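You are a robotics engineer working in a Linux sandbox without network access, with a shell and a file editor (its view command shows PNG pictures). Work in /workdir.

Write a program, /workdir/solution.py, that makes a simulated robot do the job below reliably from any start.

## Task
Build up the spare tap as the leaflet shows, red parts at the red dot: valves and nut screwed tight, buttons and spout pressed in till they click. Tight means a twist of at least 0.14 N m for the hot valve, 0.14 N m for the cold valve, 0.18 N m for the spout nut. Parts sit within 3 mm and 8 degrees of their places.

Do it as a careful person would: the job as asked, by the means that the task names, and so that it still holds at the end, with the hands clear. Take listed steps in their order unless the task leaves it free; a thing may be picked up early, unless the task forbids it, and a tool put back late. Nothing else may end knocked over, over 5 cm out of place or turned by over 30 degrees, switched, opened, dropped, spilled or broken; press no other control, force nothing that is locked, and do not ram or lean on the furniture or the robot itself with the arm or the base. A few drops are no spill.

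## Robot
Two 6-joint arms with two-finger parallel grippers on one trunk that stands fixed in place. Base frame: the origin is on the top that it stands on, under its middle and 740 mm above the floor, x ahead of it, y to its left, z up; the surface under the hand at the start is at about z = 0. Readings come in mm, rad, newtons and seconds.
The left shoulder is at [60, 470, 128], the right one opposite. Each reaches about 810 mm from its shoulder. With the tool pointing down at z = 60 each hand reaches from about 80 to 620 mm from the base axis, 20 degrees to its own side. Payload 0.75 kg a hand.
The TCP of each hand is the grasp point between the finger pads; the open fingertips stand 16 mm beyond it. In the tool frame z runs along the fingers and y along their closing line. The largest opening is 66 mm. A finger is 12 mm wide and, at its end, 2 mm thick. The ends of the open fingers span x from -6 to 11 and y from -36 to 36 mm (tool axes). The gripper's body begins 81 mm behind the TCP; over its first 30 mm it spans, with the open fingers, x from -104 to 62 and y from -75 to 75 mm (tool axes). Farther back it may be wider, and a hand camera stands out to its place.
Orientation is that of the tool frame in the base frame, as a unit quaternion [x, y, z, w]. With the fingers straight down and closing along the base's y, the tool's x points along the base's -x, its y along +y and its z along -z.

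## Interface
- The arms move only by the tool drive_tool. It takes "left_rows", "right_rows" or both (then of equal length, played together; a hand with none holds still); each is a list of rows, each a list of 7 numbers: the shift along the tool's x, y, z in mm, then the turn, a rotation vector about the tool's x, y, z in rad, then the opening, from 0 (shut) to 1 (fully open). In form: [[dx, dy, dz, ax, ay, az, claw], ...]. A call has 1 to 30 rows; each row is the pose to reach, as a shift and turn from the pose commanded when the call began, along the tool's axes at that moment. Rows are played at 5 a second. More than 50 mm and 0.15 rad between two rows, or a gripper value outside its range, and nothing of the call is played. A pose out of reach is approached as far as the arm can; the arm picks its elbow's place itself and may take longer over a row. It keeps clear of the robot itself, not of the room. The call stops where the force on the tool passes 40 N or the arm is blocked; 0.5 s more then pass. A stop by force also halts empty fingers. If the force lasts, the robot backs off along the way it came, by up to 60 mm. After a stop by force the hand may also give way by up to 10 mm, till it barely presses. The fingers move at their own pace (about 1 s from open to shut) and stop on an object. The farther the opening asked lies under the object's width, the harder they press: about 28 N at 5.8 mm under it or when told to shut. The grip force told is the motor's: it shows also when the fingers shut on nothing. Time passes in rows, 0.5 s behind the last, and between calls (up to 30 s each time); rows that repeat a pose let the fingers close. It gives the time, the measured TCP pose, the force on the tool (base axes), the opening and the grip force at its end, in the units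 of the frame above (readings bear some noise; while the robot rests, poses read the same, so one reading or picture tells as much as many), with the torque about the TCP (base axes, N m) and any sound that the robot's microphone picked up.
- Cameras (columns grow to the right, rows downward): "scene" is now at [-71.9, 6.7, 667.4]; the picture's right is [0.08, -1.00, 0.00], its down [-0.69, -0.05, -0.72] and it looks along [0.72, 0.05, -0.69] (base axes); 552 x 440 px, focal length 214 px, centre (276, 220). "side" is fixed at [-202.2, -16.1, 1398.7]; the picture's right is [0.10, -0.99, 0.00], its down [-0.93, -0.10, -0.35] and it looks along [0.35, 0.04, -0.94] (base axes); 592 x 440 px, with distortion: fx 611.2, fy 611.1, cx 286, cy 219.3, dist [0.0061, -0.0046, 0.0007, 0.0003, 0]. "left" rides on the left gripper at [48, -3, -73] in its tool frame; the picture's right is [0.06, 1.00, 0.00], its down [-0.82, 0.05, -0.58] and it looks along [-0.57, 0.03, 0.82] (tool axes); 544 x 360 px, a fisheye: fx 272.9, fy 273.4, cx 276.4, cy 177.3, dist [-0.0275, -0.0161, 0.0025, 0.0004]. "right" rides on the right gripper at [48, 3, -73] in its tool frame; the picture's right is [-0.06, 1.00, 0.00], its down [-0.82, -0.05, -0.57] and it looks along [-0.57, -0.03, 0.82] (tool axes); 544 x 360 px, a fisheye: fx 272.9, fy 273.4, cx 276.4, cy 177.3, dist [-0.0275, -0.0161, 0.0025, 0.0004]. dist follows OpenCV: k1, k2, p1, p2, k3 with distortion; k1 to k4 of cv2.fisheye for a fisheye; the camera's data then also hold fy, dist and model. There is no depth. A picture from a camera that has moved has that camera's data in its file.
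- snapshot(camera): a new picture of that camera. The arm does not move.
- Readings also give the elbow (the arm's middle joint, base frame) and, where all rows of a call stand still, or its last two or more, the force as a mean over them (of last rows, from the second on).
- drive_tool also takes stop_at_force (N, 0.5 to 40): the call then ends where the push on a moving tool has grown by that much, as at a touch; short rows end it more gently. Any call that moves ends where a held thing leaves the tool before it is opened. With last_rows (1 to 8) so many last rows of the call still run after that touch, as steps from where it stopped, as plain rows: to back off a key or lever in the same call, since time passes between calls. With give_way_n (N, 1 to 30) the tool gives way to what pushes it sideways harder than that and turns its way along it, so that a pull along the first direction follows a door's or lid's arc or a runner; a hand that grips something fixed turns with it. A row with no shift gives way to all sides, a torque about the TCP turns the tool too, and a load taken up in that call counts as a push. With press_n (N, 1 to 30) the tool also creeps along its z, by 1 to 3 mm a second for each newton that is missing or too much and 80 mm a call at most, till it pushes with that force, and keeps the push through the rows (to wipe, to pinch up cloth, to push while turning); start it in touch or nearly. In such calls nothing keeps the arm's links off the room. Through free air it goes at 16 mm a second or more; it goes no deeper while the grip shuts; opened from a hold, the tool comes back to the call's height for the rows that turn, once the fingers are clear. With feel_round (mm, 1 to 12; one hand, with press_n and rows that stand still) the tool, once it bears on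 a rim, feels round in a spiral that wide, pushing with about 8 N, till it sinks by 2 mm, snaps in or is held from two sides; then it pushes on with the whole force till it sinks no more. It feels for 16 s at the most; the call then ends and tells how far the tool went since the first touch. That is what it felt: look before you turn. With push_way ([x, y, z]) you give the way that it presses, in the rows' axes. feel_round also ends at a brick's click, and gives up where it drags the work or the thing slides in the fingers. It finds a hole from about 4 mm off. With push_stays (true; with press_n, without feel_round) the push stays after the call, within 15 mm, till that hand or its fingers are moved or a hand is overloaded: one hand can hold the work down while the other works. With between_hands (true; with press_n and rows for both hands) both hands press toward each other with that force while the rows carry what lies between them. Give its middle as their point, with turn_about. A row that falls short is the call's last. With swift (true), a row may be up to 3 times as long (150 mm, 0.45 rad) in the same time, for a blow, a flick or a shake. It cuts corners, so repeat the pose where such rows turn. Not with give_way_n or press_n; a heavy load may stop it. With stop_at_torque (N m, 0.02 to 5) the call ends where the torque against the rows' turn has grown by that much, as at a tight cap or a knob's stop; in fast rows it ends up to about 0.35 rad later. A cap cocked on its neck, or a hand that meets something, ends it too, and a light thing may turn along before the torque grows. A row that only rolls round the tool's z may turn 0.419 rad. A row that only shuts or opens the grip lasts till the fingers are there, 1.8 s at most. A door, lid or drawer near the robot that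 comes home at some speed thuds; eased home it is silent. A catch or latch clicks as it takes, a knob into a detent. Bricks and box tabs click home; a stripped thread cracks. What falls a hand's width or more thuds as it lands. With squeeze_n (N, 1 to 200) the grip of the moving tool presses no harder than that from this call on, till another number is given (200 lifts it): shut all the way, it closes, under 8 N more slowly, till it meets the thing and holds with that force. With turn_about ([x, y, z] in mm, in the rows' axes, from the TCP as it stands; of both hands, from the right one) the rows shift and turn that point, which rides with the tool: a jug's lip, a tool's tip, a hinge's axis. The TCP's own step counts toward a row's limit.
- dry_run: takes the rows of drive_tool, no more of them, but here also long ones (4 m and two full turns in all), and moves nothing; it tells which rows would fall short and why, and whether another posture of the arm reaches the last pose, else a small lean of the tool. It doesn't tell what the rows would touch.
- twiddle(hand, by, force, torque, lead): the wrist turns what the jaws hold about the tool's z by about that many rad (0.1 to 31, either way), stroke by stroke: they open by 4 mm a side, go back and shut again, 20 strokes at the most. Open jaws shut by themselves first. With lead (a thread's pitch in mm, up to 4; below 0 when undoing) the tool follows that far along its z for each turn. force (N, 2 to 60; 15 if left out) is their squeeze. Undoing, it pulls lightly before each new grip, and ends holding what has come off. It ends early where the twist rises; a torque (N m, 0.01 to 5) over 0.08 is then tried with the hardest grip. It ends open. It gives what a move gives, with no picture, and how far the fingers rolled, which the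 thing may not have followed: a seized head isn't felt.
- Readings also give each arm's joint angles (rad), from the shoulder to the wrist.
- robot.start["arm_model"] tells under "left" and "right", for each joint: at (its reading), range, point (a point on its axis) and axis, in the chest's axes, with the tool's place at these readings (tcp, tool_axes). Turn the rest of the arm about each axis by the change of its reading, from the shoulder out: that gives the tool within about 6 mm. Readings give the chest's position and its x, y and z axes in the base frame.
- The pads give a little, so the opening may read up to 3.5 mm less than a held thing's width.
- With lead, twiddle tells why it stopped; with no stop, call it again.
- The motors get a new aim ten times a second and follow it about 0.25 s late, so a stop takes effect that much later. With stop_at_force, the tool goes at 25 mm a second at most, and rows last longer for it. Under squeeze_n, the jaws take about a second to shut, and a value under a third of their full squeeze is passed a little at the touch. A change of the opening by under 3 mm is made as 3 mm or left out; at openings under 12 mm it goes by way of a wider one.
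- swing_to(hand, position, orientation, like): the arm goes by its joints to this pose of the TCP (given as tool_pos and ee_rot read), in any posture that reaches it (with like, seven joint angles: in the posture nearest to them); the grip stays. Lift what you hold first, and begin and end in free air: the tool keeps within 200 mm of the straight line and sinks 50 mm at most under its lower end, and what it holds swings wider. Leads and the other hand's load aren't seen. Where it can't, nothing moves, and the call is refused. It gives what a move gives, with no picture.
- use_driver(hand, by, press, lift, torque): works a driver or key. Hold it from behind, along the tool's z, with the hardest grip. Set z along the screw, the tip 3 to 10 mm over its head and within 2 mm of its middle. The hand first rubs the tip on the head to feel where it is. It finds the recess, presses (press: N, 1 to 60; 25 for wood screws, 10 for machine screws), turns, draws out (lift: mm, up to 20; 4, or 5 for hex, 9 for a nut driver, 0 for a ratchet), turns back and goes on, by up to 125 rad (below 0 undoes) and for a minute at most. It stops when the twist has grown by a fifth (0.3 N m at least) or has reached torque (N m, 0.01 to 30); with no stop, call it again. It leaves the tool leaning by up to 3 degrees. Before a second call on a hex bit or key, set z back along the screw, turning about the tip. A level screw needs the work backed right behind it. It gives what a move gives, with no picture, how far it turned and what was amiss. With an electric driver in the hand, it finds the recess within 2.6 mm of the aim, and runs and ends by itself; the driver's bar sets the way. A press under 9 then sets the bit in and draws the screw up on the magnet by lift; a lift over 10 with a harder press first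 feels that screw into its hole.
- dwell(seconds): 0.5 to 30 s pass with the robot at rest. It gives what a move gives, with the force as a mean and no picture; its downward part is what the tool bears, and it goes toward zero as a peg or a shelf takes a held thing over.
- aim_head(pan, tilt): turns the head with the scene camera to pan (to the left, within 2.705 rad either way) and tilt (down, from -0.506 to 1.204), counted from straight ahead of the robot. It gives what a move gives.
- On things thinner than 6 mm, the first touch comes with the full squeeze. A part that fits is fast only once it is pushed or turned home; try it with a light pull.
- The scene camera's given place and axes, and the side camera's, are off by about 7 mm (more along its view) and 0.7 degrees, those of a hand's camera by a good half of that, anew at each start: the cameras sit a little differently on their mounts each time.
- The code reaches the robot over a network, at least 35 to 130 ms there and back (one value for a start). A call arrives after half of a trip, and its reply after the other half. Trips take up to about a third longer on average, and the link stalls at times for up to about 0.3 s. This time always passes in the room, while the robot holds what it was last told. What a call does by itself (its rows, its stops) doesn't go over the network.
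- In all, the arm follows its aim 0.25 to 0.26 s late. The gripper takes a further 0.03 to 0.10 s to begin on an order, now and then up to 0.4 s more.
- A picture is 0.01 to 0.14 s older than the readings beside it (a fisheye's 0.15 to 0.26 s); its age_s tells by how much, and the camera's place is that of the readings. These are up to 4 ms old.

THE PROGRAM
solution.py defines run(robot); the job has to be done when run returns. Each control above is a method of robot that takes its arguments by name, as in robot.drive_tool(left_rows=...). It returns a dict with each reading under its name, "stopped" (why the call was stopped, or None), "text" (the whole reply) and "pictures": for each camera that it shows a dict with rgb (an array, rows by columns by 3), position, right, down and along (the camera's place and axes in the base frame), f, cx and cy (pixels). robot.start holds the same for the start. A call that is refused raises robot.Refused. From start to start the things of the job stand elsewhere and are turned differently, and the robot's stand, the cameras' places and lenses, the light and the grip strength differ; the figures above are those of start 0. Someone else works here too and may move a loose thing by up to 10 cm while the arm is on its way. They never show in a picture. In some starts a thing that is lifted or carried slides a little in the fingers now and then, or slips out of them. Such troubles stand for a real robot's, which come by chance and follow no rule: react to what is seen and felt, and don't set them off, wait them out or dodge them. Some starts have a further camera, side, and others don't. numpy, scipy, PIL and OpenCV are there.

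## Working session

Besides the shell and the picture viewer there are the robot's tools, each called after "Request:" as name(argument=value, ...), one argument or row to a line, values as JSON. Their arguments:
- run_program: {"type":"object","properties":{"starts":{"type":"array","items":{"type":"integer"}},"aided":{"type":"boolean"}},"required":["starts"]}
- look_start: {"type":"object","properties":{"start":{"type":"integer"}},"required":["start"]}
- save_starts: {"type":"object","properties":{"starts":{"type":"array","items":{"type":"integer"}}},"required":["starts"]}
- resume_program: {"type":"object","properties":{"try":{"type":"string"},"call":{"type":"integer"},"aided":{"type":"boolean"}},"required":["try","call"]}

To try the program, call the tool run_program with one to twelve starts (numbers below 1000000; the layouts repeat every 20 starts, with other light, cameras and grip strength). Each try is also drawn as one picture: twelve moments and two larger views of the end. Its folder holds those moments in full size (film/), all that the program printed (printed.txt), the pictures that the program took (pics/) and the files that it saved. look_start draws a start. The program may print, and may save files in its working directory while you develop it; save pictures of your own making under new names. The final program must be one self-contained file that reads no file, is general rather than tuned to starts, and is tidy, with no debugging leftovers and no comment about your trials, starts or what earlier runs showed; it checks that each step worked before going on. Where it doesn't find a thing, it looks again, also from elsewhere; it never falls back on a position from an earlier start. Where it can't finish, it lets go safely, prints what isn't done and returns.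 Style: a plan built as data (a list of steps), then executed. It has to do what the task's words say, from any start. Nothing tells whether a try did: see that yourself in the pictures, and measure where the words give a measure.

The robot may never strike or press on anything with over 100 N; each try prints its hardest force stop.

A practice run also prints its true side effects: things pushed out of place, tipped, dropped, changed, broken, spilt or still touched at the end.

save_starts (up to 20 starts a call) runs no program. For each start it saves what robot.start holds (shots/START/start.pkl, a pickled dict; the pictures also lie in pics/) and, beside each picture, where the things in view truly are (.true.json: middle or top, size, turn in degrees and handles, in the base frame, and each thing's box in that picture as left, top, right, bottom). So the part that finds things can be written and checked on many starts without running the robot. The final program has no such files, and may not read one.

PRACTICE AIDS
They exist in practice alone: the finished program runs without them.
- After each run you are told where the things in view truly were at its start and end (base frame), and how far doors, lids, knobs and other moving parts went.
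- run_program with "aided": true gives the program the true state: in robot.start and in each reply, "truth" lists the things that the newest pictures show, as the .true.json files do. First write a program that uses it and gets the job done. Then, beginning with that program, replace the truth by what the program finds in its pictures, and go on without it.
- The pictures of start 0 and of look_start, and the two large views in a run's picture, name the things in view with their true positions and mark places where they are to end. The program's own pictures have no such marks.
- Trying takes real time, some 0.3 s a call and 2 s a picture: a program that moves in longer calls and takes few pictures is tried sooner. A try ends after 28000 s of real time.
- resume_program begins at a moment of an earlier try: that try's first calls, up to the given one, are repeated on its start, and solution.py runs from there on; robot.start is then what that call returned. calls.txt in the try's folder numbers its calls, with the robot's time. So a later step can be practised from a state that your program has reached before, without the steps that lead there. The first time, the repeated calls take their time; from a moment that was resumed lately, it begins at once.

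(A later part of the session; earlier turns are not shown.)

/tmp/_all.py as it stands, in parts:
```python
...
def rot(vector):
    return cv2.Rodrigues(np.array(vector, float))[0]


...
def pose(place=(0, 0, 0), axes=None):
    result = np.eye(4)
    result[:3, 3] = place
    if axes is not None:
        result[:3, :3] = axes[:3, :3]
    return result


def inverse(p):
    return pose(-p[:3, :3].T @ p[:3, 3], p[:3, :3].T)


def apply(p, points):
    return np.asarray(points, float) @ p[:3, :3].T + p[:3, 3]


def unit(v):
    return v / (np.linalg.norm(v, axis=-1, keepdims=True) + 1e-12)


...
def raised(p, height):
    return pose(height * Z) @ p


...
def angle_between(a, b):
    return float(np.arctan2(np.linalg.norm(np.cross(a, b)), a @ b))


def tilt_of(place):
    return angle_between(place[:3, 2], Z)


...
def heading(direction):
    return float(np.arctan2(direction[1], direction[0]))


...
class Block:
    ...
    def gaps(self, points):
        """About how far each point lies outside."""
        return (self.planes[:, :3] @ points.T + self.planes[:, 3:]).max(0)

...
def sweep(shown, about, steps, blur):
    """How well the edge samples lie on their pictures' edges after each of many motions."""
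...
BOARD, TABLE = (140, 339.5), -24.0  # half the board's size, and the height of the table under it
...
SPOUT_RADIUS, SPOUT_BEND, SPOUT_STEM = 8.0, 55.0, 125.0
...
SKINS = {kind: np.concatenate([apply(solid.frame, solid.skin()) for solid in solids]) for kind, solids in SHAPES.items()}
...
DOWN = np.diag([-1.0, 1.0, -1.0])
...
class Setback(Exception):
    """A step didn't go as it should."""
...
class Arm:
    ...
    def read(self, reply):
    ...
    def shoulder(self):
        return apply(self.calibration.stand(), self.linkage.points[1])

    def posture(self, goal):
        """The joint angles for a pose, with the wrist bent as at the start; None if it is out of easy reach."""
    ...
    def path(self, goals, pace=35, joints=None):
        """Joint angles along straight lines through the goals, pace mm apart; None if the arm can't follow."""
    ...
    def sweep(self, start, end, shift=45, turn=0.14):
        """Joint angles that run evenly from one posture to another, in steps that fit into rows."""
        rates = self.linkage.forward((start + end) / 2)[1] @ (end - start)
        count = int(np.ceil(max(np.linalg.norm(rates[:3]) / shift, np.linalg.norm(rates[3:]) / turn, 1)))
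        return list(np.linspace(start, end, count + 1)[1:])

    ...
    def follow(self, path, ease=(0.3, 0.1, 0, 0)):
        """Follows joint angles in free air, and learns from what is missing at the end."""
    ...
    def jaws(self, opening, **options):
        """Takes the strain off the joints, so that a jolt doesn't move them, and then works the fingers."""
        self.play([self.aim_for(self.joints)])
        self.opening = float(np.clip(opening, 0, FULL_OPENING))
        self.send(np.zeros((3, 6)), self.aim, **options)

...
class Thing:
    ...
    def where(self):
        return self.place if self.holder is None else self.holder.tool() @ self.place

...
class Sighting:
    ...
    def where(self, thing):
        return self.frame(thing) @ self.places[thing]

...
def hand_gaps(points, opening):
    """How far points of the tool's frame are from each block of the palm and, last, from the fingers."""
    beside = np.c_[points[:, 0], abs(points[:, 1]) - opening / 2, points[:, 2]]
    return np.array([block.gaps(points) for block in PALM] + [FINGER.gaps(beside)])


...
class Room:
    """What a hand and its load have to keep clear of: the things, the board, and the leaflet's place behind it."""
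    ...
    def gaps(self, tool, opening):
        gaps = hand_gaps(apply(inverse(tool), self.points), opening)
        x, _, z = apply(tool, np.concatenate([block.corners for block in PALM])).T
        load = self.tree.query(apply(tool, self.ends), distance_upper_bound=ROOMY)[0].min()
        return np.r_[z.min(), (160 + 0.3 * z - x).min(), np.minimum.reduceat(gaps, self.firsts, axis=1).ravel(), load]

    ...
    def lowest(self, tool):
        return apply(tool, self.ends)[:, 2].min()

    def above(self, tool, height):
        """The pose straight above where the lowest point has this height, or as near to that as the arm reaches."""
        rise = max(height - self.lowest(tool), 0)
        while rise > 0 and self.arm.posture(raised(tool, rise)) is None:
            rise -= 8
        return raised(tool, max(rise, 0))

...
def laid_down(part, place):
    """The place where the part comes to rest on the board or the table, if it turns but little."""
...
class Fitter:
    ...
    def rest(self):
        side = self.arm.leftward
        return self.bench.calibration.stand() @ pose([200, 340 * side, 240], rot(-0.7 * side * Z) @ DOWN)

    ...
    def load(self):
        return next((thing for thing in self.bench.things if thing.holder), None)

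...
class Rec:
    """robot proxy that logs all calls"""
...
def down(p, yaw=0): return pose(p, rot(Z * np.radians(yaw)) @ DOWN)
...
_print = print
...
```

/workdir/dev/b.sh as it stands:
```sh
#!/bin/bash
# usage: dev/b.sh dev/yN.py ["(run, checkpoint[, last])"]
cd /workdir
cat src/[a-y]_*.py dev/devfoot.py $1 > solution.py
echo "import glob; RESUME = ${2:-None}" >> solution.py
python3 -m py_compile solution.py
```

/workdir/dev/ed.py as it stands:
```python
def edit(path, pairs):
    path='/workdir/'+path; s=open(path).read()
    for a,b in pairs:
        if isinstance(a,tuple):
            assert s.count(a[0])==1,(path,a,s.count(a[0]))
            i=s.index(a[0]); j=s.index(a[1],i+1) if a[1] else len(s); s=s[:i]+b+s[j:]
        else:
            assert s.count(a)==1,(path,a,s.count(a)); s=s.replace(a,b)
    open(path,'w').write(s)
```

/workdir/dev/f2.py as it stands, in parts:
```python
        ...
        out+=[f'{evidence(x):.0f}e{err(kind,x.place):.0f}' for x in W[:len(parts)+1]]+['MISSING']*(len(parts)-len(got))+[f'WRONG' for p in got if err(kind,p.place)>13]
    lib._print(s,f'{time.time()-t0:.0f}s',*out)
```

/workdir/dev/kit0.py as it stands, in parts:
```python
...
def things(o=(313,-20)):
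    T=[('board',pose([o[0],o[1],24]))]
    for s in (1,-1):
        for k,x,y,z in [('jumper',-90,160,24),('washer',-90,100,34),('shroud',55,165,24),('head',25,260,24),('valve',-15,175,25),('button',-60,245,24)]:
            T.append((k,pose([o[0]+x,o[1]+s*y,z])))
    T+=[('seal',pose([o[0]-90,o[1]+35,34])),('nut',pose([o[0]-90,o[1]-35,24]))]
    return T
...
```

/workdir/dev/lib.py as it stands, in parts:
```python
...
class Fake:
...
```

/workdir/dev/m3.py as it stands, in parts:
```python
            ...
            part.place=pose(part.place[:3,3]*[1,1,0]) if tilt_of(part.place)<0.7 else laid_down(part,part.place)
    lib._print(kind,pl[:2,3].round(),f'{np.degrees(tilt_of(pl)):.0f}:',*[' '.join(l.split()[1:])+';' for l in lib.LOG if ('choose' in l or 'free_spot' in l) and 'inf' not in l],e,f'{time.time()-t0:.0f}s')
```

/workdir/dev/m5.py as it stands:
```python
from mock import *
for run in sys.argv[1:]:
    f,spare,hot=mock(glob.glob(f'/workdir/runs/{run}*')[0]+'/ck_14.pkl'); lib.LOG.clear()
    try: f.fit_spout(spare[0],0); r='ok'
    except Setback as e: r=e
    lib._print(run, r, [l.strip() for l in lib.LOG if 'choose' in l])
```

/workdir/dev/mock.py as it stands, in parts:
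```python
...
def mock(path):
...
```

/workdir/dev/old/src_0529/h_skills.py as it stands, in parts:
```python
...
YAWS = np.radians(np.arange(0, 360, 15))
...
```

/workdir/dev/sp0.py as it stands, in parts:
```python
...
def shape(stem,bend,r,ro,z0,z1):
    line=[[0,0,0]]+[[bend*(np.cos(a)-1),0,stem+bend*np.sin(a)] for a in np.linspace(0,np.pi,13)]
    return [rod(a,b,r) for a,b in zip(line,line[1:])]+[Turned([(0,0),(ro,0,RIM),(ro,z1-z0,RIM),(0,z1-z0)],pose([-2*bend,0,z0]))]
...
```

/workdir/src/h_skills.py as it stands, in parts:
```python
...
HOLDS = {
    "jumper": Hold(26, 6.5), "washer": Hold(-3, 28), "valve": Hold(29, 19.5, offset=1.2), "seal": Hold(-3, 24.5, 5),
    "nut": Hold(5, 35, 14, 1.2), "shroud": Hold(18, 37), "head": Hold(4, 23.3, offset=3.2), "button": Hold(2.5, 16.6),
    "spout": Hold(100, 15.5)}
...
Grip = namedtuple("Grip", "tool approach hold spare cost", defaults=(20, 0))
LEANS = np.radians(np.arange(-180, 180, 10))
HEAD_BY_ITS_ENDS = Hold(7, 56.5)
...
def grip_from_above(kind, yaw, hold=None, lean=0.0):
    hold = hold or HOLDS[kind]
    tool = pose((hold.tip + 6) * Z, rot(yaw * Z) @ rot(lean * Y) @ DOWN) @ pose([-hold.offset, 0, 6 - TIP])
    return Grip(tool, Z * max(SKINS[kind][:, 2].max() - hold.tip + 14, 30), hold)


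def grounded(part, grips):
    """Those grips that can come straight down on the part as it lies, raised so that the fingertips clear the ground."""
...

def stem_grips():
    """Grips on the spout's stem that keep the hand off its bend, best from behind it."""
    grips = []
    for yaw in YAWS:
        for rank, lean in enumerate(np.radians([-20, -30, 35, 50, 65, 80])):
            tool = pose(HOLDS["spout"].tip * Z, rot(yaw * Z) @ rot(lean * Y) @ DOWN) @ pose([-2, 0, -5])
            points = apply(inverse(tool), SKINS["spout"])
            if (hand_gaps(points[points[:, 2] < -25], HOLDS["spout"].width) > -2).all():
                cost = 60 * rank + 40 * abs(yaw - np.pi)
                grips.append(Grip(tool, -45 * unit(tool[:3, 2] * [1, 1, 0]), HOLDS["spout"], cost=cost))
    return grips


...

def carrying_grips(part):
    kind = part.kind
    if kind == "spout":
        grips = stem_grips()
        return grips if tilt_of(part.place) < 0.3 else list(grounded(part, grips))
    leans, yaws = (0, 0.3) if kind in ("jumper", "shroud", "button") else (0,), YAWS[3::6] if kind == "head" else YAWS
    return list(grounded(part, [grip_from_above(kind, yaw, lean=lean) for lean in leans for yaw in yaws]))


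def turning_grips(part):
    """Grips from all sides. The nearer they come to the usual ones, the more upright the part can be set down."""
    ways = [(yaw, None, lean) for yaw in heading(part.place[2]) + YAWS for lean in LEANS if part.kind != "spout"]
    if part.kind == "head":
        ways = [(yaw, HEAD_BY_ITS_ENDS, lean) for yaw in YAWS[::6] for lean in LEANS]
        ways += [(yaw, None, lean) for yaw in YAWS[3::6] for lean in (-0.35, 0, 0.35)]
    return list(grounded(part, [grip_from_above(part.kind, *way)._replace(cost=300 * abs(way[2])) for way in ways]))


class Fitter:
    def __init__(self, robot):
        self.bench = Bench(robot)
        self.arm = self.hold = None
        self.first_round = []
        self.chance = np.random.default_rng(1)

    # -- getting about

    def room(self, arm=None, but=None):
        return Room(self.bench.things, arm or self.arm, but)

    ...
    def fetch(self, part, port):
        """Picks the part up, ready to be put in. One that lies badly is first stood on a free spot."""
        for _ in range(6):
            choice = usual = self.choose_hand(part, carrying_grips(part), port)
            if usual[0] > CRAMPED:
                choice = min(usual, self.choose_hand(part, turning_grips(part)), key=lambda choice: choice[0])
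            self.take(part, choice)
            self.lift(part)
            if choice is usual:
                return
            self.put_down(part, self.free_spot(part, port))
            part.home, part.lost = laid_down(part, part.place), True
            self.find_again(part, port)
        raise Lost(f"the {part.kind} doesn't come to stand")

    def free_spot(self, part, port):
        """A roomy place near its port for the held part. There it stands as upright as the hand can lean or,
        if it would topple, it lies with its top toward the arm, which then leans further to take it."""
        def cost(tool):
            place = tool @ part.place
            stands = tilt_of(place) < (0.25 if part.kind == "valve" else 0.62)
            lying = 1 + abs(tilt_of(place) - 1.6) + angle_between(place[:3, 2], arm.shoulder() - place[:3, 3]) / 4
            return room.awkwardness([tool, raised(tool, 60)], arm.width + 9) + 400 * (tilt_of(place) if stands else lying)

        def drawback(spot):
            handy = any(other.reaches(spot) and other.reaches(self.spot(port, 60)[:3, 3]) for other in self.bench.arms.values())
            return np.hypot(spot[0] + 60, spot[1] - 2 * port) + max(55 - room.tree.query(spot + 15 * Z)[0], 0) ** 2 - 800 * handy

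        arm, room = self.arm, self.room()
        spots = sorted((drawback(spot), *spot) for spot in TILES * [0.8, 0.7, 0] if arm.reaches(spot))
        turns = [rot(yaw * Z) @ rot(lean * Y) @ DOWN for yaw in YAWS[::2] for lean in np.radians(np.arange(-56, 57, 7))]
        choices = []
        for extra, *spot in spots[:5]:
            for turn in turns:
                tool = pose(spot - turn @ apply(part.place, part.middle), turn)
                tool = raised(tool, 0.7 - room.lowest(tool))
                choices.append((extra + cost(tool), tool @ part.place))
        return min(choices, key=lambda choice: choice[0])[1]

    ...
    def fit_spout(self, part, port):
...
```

View /workdir/v/a.png

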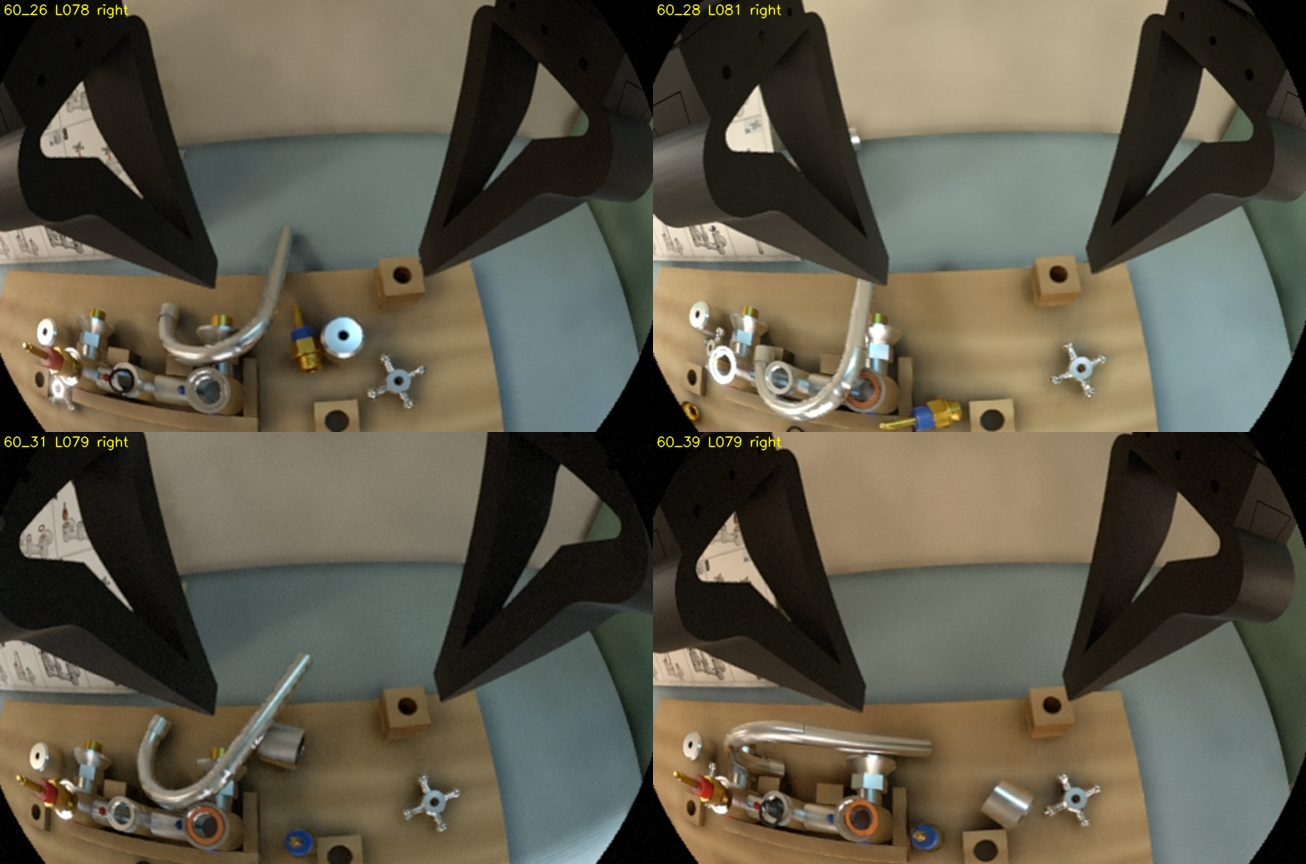

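```bash
cd /workdir && export OMP_NUM_THREADS=1 OPENBLAS_NUM_THREADS=1 && python3 - <<'E'
import sys; sys.path.insert(0,'dev')
from ed import edit
edit('src/h_skills.py',[
(('def stem_grips():','def carrying_grips(part):'),
'''def on_bend(angle):
    """A frame in the spout's tube, this far round its bend, with z along the tube."""
    return pose([-SPOUT_BEND, 0, SPOUT_STEM], rot(-angle * Y)) @ pose(SPOUT_BEND * X)


def across_tube(frame, yaw, lean):
    return frame @ pose(axes=rot(yaw * Z) @ rot(lean * Y) @ DOWN) @ pose([-2, 0, -5])


def clear_of_spout(tool):
    points = apply(inverse(tool), SKINS["spout"])
    return (hand_gaps(points[points[:, 2] < -25], HOLDS["spout"].width) > -2).all()


def stem_grips():
    """Grips on the spout's stem, best from behind it."""
    grips = []
    for yaw, (rank, lean) in product(YAWS, enumerate(np.radians([-20, -30, 35, 50, 65, 80]))):
        tool = across_tube(pose(HOLDS["spout"].tip * Z), yaw, lean)
        if clear_of_spout(tool):
            cost = 60 * rank + 40 * abs(yaw - np.pi)
            grips.append(Grip(tool, -45 * unit(tool[:3, 2] * [1, 1, 0]), HOLDS["spout"], cost=cost))
    return grips


def outlet_grips():
    """Grips from above across the spout's bend, where it slopes down to the outlet."""
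    tools = [across_tube(on_bend(2.5), yaw, np.cos(yaw) * lean) for yaw in (0, np.pi) for lean in (2.5, 2.1, 1.7)]
    return [Grip(tool, 45 * Z, HOLDS["spout"]._replace(squeeze=12), spare=50) for tool in tools]


def bend_grip(side):
    """A grip on the spout's bend from one side, with the fingers closing in its plane and the camera over them."""
    return Grip(across_tube(on_bend(0.7), side * np.pi / 2, 1.3), 45 * side * Y, HOLDS["spout"])


'''),
(('def turning_grips(part):','class Fitter:'),
'''def turning_grips(part):
    """Grips from all sides. The nearer they come to the usual ones, the more upright the part can be set down."""
    if part.kind == "spout":
        frames, leans = [pose(HOLDS["spout"].tip * Z), *map(on_bend, (0.2, 0.8, 1.4))], (-2, -1.6, -1.2, 1.2, 1.6, 2)
        tools = filter(clear_of_spout, (across_tube(*way) for way in product(frames, YAWS, leans)))
        return list(grounded(part, [Grip(tool, Z, HOLDS["spout"], cost=600) for tool in tools]))
    ways = [(yaw, None, lean) for yaw in heading(part.place[2]) + YAWS for lean in LEANS]
    if part.kind == "head":
        ways = [(yaw, HEAD_BY_ITS_ENDS, lean) for yaw in YAWS[::6] for lean in LEANS]
        ways += [(yaw, None, lean) for yaw in YAWS[3::6] for lean in (-0.35, 0, 0.35)]
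    return list(grounded(part, [grip_from_above(part.kind, *way)._replace(cost=300 * abs(way[2])) for way in ways]))


'''),
('''            stands = tilt_of(place) < (0.25 if part.kind == "valve" else 0.62)
            lying = 1 + abs(tilt_of(place) - 1.6) + angle_between(place[:3, 2], arm.shoulder() - place[:3, 3]) / 4
''','''            stands = tilt_of(place) < {"valve": 0.25, "spout": 0}.get(part.kind, 0.62)
            lying = 1 + abs(tilt_of(place) - 1.6) + angle_between(place[:3, 2], arm.shoulder() - place[:3, 3]) / 4
            lying += abs(place[2, 0]) * (part.kind == "spout")
'''),
('max(55 - room.tree.query(spot + 15 * Z)[0], 0) ** 2','max(space - room.tree.query(spot + 15 * Z)[0], 0) ** 2'),
('''        arm, room = self.arm, self.room()
        spots =''','''        arm, room, space = self.arm, self.room(), 105 if part.kind == "spout" else 55
        spots ='''),
])
E
cd dev && cat > m6.py <<'E'
"""fallen spout in the mock"""
from mock import *
rng=np.random.default_rng(int(sys.argv[2]))
def again(s,part,port):
    for _ in range(4): part.place=laid_down(part,part.place)
    part.lost=False
Fitter.find_again=again
for k in range(int(sys.argv[3])):
    f,spare,hot=mock(f'/workdir/runs/{sys.argv[1]}/ck_14.pkl'); part=spare[0]; f.bench.things.remove(part); room=f.room()
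    while 1:
        R=rot(Z*rng.uniform(-1.2,2.2))@rot(-X*rng.uniform(1.1,1.57))@rot(Z*(rng.choice([0,np.pi])+rng.normal(0,0.3)))
        pl=pose([rng.uniform(20,130),rng.uniform(-200,30),0],R)@pose(-part.middle); P=apply(pl,part.skin)
        pl=raised(pl,(np.where((abs(P[:,:2])<BOARD).all(1),0,TABLE)-P[:,2]).max())
        if room.tree.query(apply(pl,part.skin))[0].min()>3: break
    part.place=pl; f.bench.things.append(part); lib.LOG.clear(); t0=time.time()
    try: f.fit_spout(part,0); e='ok'
    except Setback as x: e=str(x)[-22:]
    lib._print(apply(pl,part.middle).round(),f'{np.degrees(tilt_of(pl)):.0f}:',*[' '.join(l.split()[1:]).replace(' spare20','').replace(' spare50','')+';' for l in lib.LOG if ('choose' in l or 'free_spot' in l) and 'inf' not in l],e,f'{time.time()-t0:.0f}s')
E
python3 m5.py 066_start50 066_start48; (timeout 500 python3 m6.py 067_start91 1 6 > /tmp/a.txt 2>&1 &  timeout 500 python3 m6.py 066_start46 2 6 > /tmp/b.txt 2>&1; wait); cat /tmp/a.txt /tmp/b.txt
```

```text
066_start50 ok ['choose_hand 40 right lean20 spare20 own0', 'choose_hand 76 left lean23 spare50 own0', 'choose_hand 137 left lean78 spare20 own0']
066_start48 ok ['choose_hand 41 right lean20 spare20 own0', 'choose_hand inf left lean0 spare50 own0', 'choose_hand 72 left lean23 spare50 own0', 'choose_hand 27 right lean0 spare50 own0', 'choose_hand 137 right lean78 spare20 own0']
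[  70. -169.   23.] 72: 303 right lean50 own243; 634 right lean90 own600; 60 left lean23 own0; 137 left lean78 own0; ok 22s
[ 103. -136.   60.] 69: 317 right lean50 own232; 611 right lean69 own600; 103 right lean46 own0; 137 right lean78 own0; ok 18s
[  90. -113.   71.] 74: 1992 right lean80 spare9 own386; 665 right lean92 own600; [-57.7 118.9 28.2] tilt99; 2461 right lean80 spare9 own491; 667 right lean90 own628; [31.6 55.5 14.3] tilt90; 1628 right lean50 spare9 own430; 644 right lean90 own628; [31.7 55.4 14.3] tilt90; 1626 right lean50 spare9 own430; 644 right lean90 own628; [31.7 55.4 14.3] tilt90; 1597 right lean50 spare9 own430; 644 right lean90 own628; [31.7 55.4 14.3] tilt90; 1597 right lean50 spare9 own430; 644 right lean90 own628; [31.7 55.4 14.3] tilt90;  doesn't come to stand 78s
[ 130. -144.   29.] 78: 585 right lean80 own352; 675 right lean75 own600; 32 left lean0 own0; 137 left lean78 own0; ok 22s
[  97. -170.   67.] 65: 309 right lean50 own232; 610 right lean69 own600; 103 right lean46 own0; 137 right lean78 own0; ok 17s
[107. -61.  58.] 69: 648 right lean92 own600; [-134.8 115.6 14.4] tilt92; 466 right lean50 own391; 655 left lean92 own650; 103 right lean46 own0; 137 right lean78 own0; ok 29s
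[117. -44.  73.] 66: 365 right lean65 own282; 652 right lean85 own600; 73 left lean23 own0; 137 left lean78 own0; ok 17s
[  55. -189.   75.] 65: 292 right lean50 own222; hand finds no free way 3s
[  21. -166.   50.] 73: 297 right lean50 own232; 25 right lean0 own0; 137 right lean78 own0; ok 5s
[109. -10.  30.] 80: 513 right lean80 own352; 704 right lean102 own600; 73 left lean23 own0; 137 left lean78 own0; ok 21s
[  39. -165.   25.] 87: 343 right lean50 own234; 610 right lean92 own600; hand finds no free way 14s
[  27. -161.   35.] 75: 302 right lean50 own243; 613 right lean80 own600; hand finds no free way 19s
```

```bash
cd /workdir && export OMP_NUM_THREADS=1 OPENBLAS_NUM_THREADS=1 && sed -i 's/TILES \* \[0.8, 0.7, 0\]/TILES * [0.8, 0.88, 0]/' src/h_skills.py && cd dev && cat > /tmp/dbg.py <<'E'
import sys; sys.path.insert(0,'/workdir/dev')
from mock import *
_route=Room.route
def route(self,goal,opening,pace):
    r=_route(self,goal,opening,pace)
    if not r:
        arm,start=self.arm,self.arm.tool(); o=[]
        for height in (85,135,185,285):
            rising, top = arm.path([self.above(start, height)], pace), arm.posture(self.above(goal, height))
            sinking = None if top is None else arm.path([goal], pace, top)
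            if rising and sinking:
                path = rising + arm.sweep(rising[-1], top, 1.2 * pace, 0.13) + sinking
                g=np.array([self.gaps(arm.calibration.tool(arm, j), opening) for j in path]); i,k=np.unravel_index(g.argmin(),g.shape)
                o.append(f'{self.lowest(self.above(start,height)):.0f},{self.lowest(self.above(goal,height)):.0f}:{g.min():.0f}@{i}/{len(path)},{k}/{g.shape[1]}')
            else: o.append((bool(rising),bool(sinking)))
        lib._print('  NOWAY',arm.joints,arm.posture(start),arm.posture(goal),*o)
    return r
Room.route=route
exec(open('/workdir/dev/m6.py').read())
E
(timeout 500 python3 /tmp/dbg.py 067_start91 1 6 > /tmp/a.txt 2>&1 &  timeout 500 python3 /tmp/dbg.py 066_start46 2 6 > /tmp/b.txt 2>&1; wait); cut -c1-260 /tmp/a.txt | sed -n '3p;6p;/NOWAY/p'; grep NOWAY /tmp/b.txt | cut -c1-250
```

```text
[  90. -113.   71.] 74: 1992 right lean80 spare9 own386; 665 right lean92 own600; [ 133.8 -230.6 14.4] tilt92; 469 right lean80 own451; 637 right lean90 own625; 103 right lean46 own0; 137 right lean78 own0; ok 27s
[107. -61.  58.] 69: 648 right lean92 own600; [ 94.4 -164.3 14.4] tilt92; 520 right lean80 spare9 own491; 636 right lean90 own625; 32 left lean0 own0; 137 left lean78 own0; ok 36s
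  NOWAY [ 1.4  0.5  1.2 -0.8  1.5 -1.3] [ 1.4  0.5  1.2 -0.8  1.5 -1.3] [ 0.6 -0.1  1.8  0.5  1.2 -1.1] 128,175:-15@4/16,116/118 135,175:-15@4/16,116/118 185,185:-14@4/17,116/118 285,285:2@2/24,116/118
  NOWAY [ 1.4  0.5  1.2 -0.8  1.5 -1.3] [ 1.4  0.5  1.2 -0.8  1.5 -1.3] [ 0.7 -0.6  2.   0.1  1.7  0.1] 128,203:-15@4/20,116/118 135,203:-14@4/20,116/118 185,203:-8@3/21,116/118 285,285:2@2/27,116/118
  NOWAY [ 0.6  0.5  1.4  0.2  1.9 -2.9] [ 0.6  0.5  1.4  0.2  1.9 -2.9] [0.8 0.1 1.7 0.9 0.8 2. ] 85,86:-6@25/42,109/113 135,135:1@20/47,112/113 145,185:1@0/51,112/113 149,285:1@0/57,112/113
  NOWAY [ 0.6  0.5  1.4  0.2  1.9 -2.9] [ 0.6  0.5  1.4  0.2  1.9 -2.9] [ 0.7 -0.6  2.   0.1  1.7  0.1] 85,143:2@0/26,112/113 135,143:2@0/29,112/113 145,185:1@0/32,112/113 149,285:1@0/37,112/113
  NOWAY [ 0.9  0.2  1.8 -0.4  1.4  1.7] [ 0.9  0.2  1.8 -0.4  1.4  1.7] [ 1.3  0.5  1.1 -0.8  1.6 -1.5] 85,86:0@7/30,112/113 135,135:3@0/35,112/113 185,185:3@0/41,112/113 285,205:3@0/48,112/113
  NOWAY [ 0.9  0.2  1.8 -0.4  1.4  1.7] [ 0.9  0.2  1.8 -0.4  1.4  1.7] [ 0.7 -0.6  2.   0.1  1.7  0.1] 85,144:3@0/15,112/113 135,144:3@0/18,112/113 185,185:3@0/23,112/113 285,285:3@0/34,112/113
```

```bash
cd /workdir && export OMP_NUM_THREADS=1 OPENBLAS_NUM_THREADS=1 && python3 - <<'E'
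import sys; sys.path.insert(0,'dev')
from ed import edit
edit('src/h_skills.py',[
('''            cost = 60 * rank + 40 * abs(yaw - np.pi)
            grips.append(Grip(tool, -45 * unit(tool[:3, 2] * [1, 1, 0]), HOLDS["spout"], cost=cost))
''','''            approach = -45 * unit(tool[:3, 2] * [1, 1, 0])
            grips.append(Grip(tool, approach, HOLDS["spout"], cost=60 * rank + 40 * angle_between(approach, X)))
''')])
E
grep -l DROP dev/*.py; grep -B12 -A12 "'DROP'" $(grep -l DROP dev/x*.py | tail -1) | cut -c1-220; grep -A4 "def angle_between" src/a_geometry.py
```

```text
dev/x25.py
        if t['name'] == 'mixer body': ORIGIN[0] = np.array([t['centre'][0] - 37, t['centre'][1], 24.])
    f = Fitter(Rec(robot)); spare = [Thing(step.kind, colour=step.colour) for step in PLAN]
    hot = f.survey(spare); rng = np.random.default_rng(int(abs(robot.start['pictures']['left']['f']) * 10))
    for spot in ROUNDS[1]: f.overview(spot)
    checkpoint(f, 0, spare, hot)
    for n, step in enumerate(PLAN):
        port = step.port * hot
        part = min((p for p in spare if (p.kind, p.colour) == (step.kind, step.colour)), key=lambda p: abs(p.place[1, 3] - port)); spare.remove(part); FOCUS[0] = part
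        share = rng.uniform(0, 1.4 if n < 8 else 0.8)
        try:
            f.fetch(part, port); drop_on_way(f, part, port, rng, share); f.bench.things.remove(part)
            f.arm.move(f.room().above(f.arm.tool(), 140))
            say('DROP', n, part.kind, round(share, 2))
        except Setback as e:
            print(part.kind, 'setback', e); f.back_off(part)
            if part.holder: f.arm.release(60); part.hand_to(None)
            if part in f.bench.things: f.bench.things.remove(part)
        if n in (7, 14):
            FOCUS[0] = None; say('VIEWS', NL[0])
            for spot in sorted(ROUNDS[0] + ROUNDS[1], key=lambda s: -s[1] * f.arm.leftward): f.overview(spot)
    f.park(); f.bench.robot.snapshot(camera='scene')
    say('END', f.bench.robot.truth)
def angle_between(a, b):
    return float(np.arctan2(np.linalg.norm(np.cross(a, b)), a @ b))


def tilt_of(place):
```

```bash
cd /workdir && export OMP_NUM_THREADS=1 OPENBLAS_NUM_THREADS=1 && (cat dev/y1.py; cat <<'E'
_travel = Fitter.travel; DROPPED = []
def travel(self, goal):
    part = self.load()
    if part and part.kind == 'spout' and not DROPPED and not (RESUME and '_' in str(RESUME[1])):
        DROPPED.append(1); rng = np.random.default_rng(int(abs(self.bench.robot.start['pictures']['left']['f']) * 10))
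        path = self.room().route(goal, self.arm.width, 18); share = rng.uniform(0.05, 1)
        self.arm.follow(path[:1 + int(share * len(path))]); self.arm.jaws(24); self.arm.jaws(60); self.arm.jaws(0)
        raise Setback(f'dropped on purpose at {share:.2f}')
    return _travel(self, goal)
Fitter.travel = travel
E
) > dev/y3.py && (cd dev && python3 mock.py 31 && python3 m5.py 066_start50 && python3 - <<'E'
from mock import *
import lib
for n in (8,3,11):
    f=Fitter(Rec(Fake(n))); mock('/workdir/runs/060_start31/ck_0.pkl')
    for a in f.bench.arms.values():
        f.arm=a; p=f.room().route(f.rest(),66,30); lib._print(n,a.side,len(p),min(a.calibration.tool(a,j)[2,3] for j in p).round(),end='; '); f.travel(f.rest())
E
) && dev/b.sh dev/y3.py
```

```text
0l 0r 2r 2l 0l 0r 2l 4l 66r 0l 2l 5r 0r 0l 38r 40l 137l ok
066_start50 ok ['choose_hand 40 right lean20 spare20 own0', 'choose_hand 76 left lean23 spare50 own0', 'choose_hand 137 left lean78 spare20 own0']
8 left 10 214.0; 8 right 8 214.0; 3 left 10 213.0; 3 right 9 215.0; 11 left 8 221.0; 11 right 11 220.0; 
```

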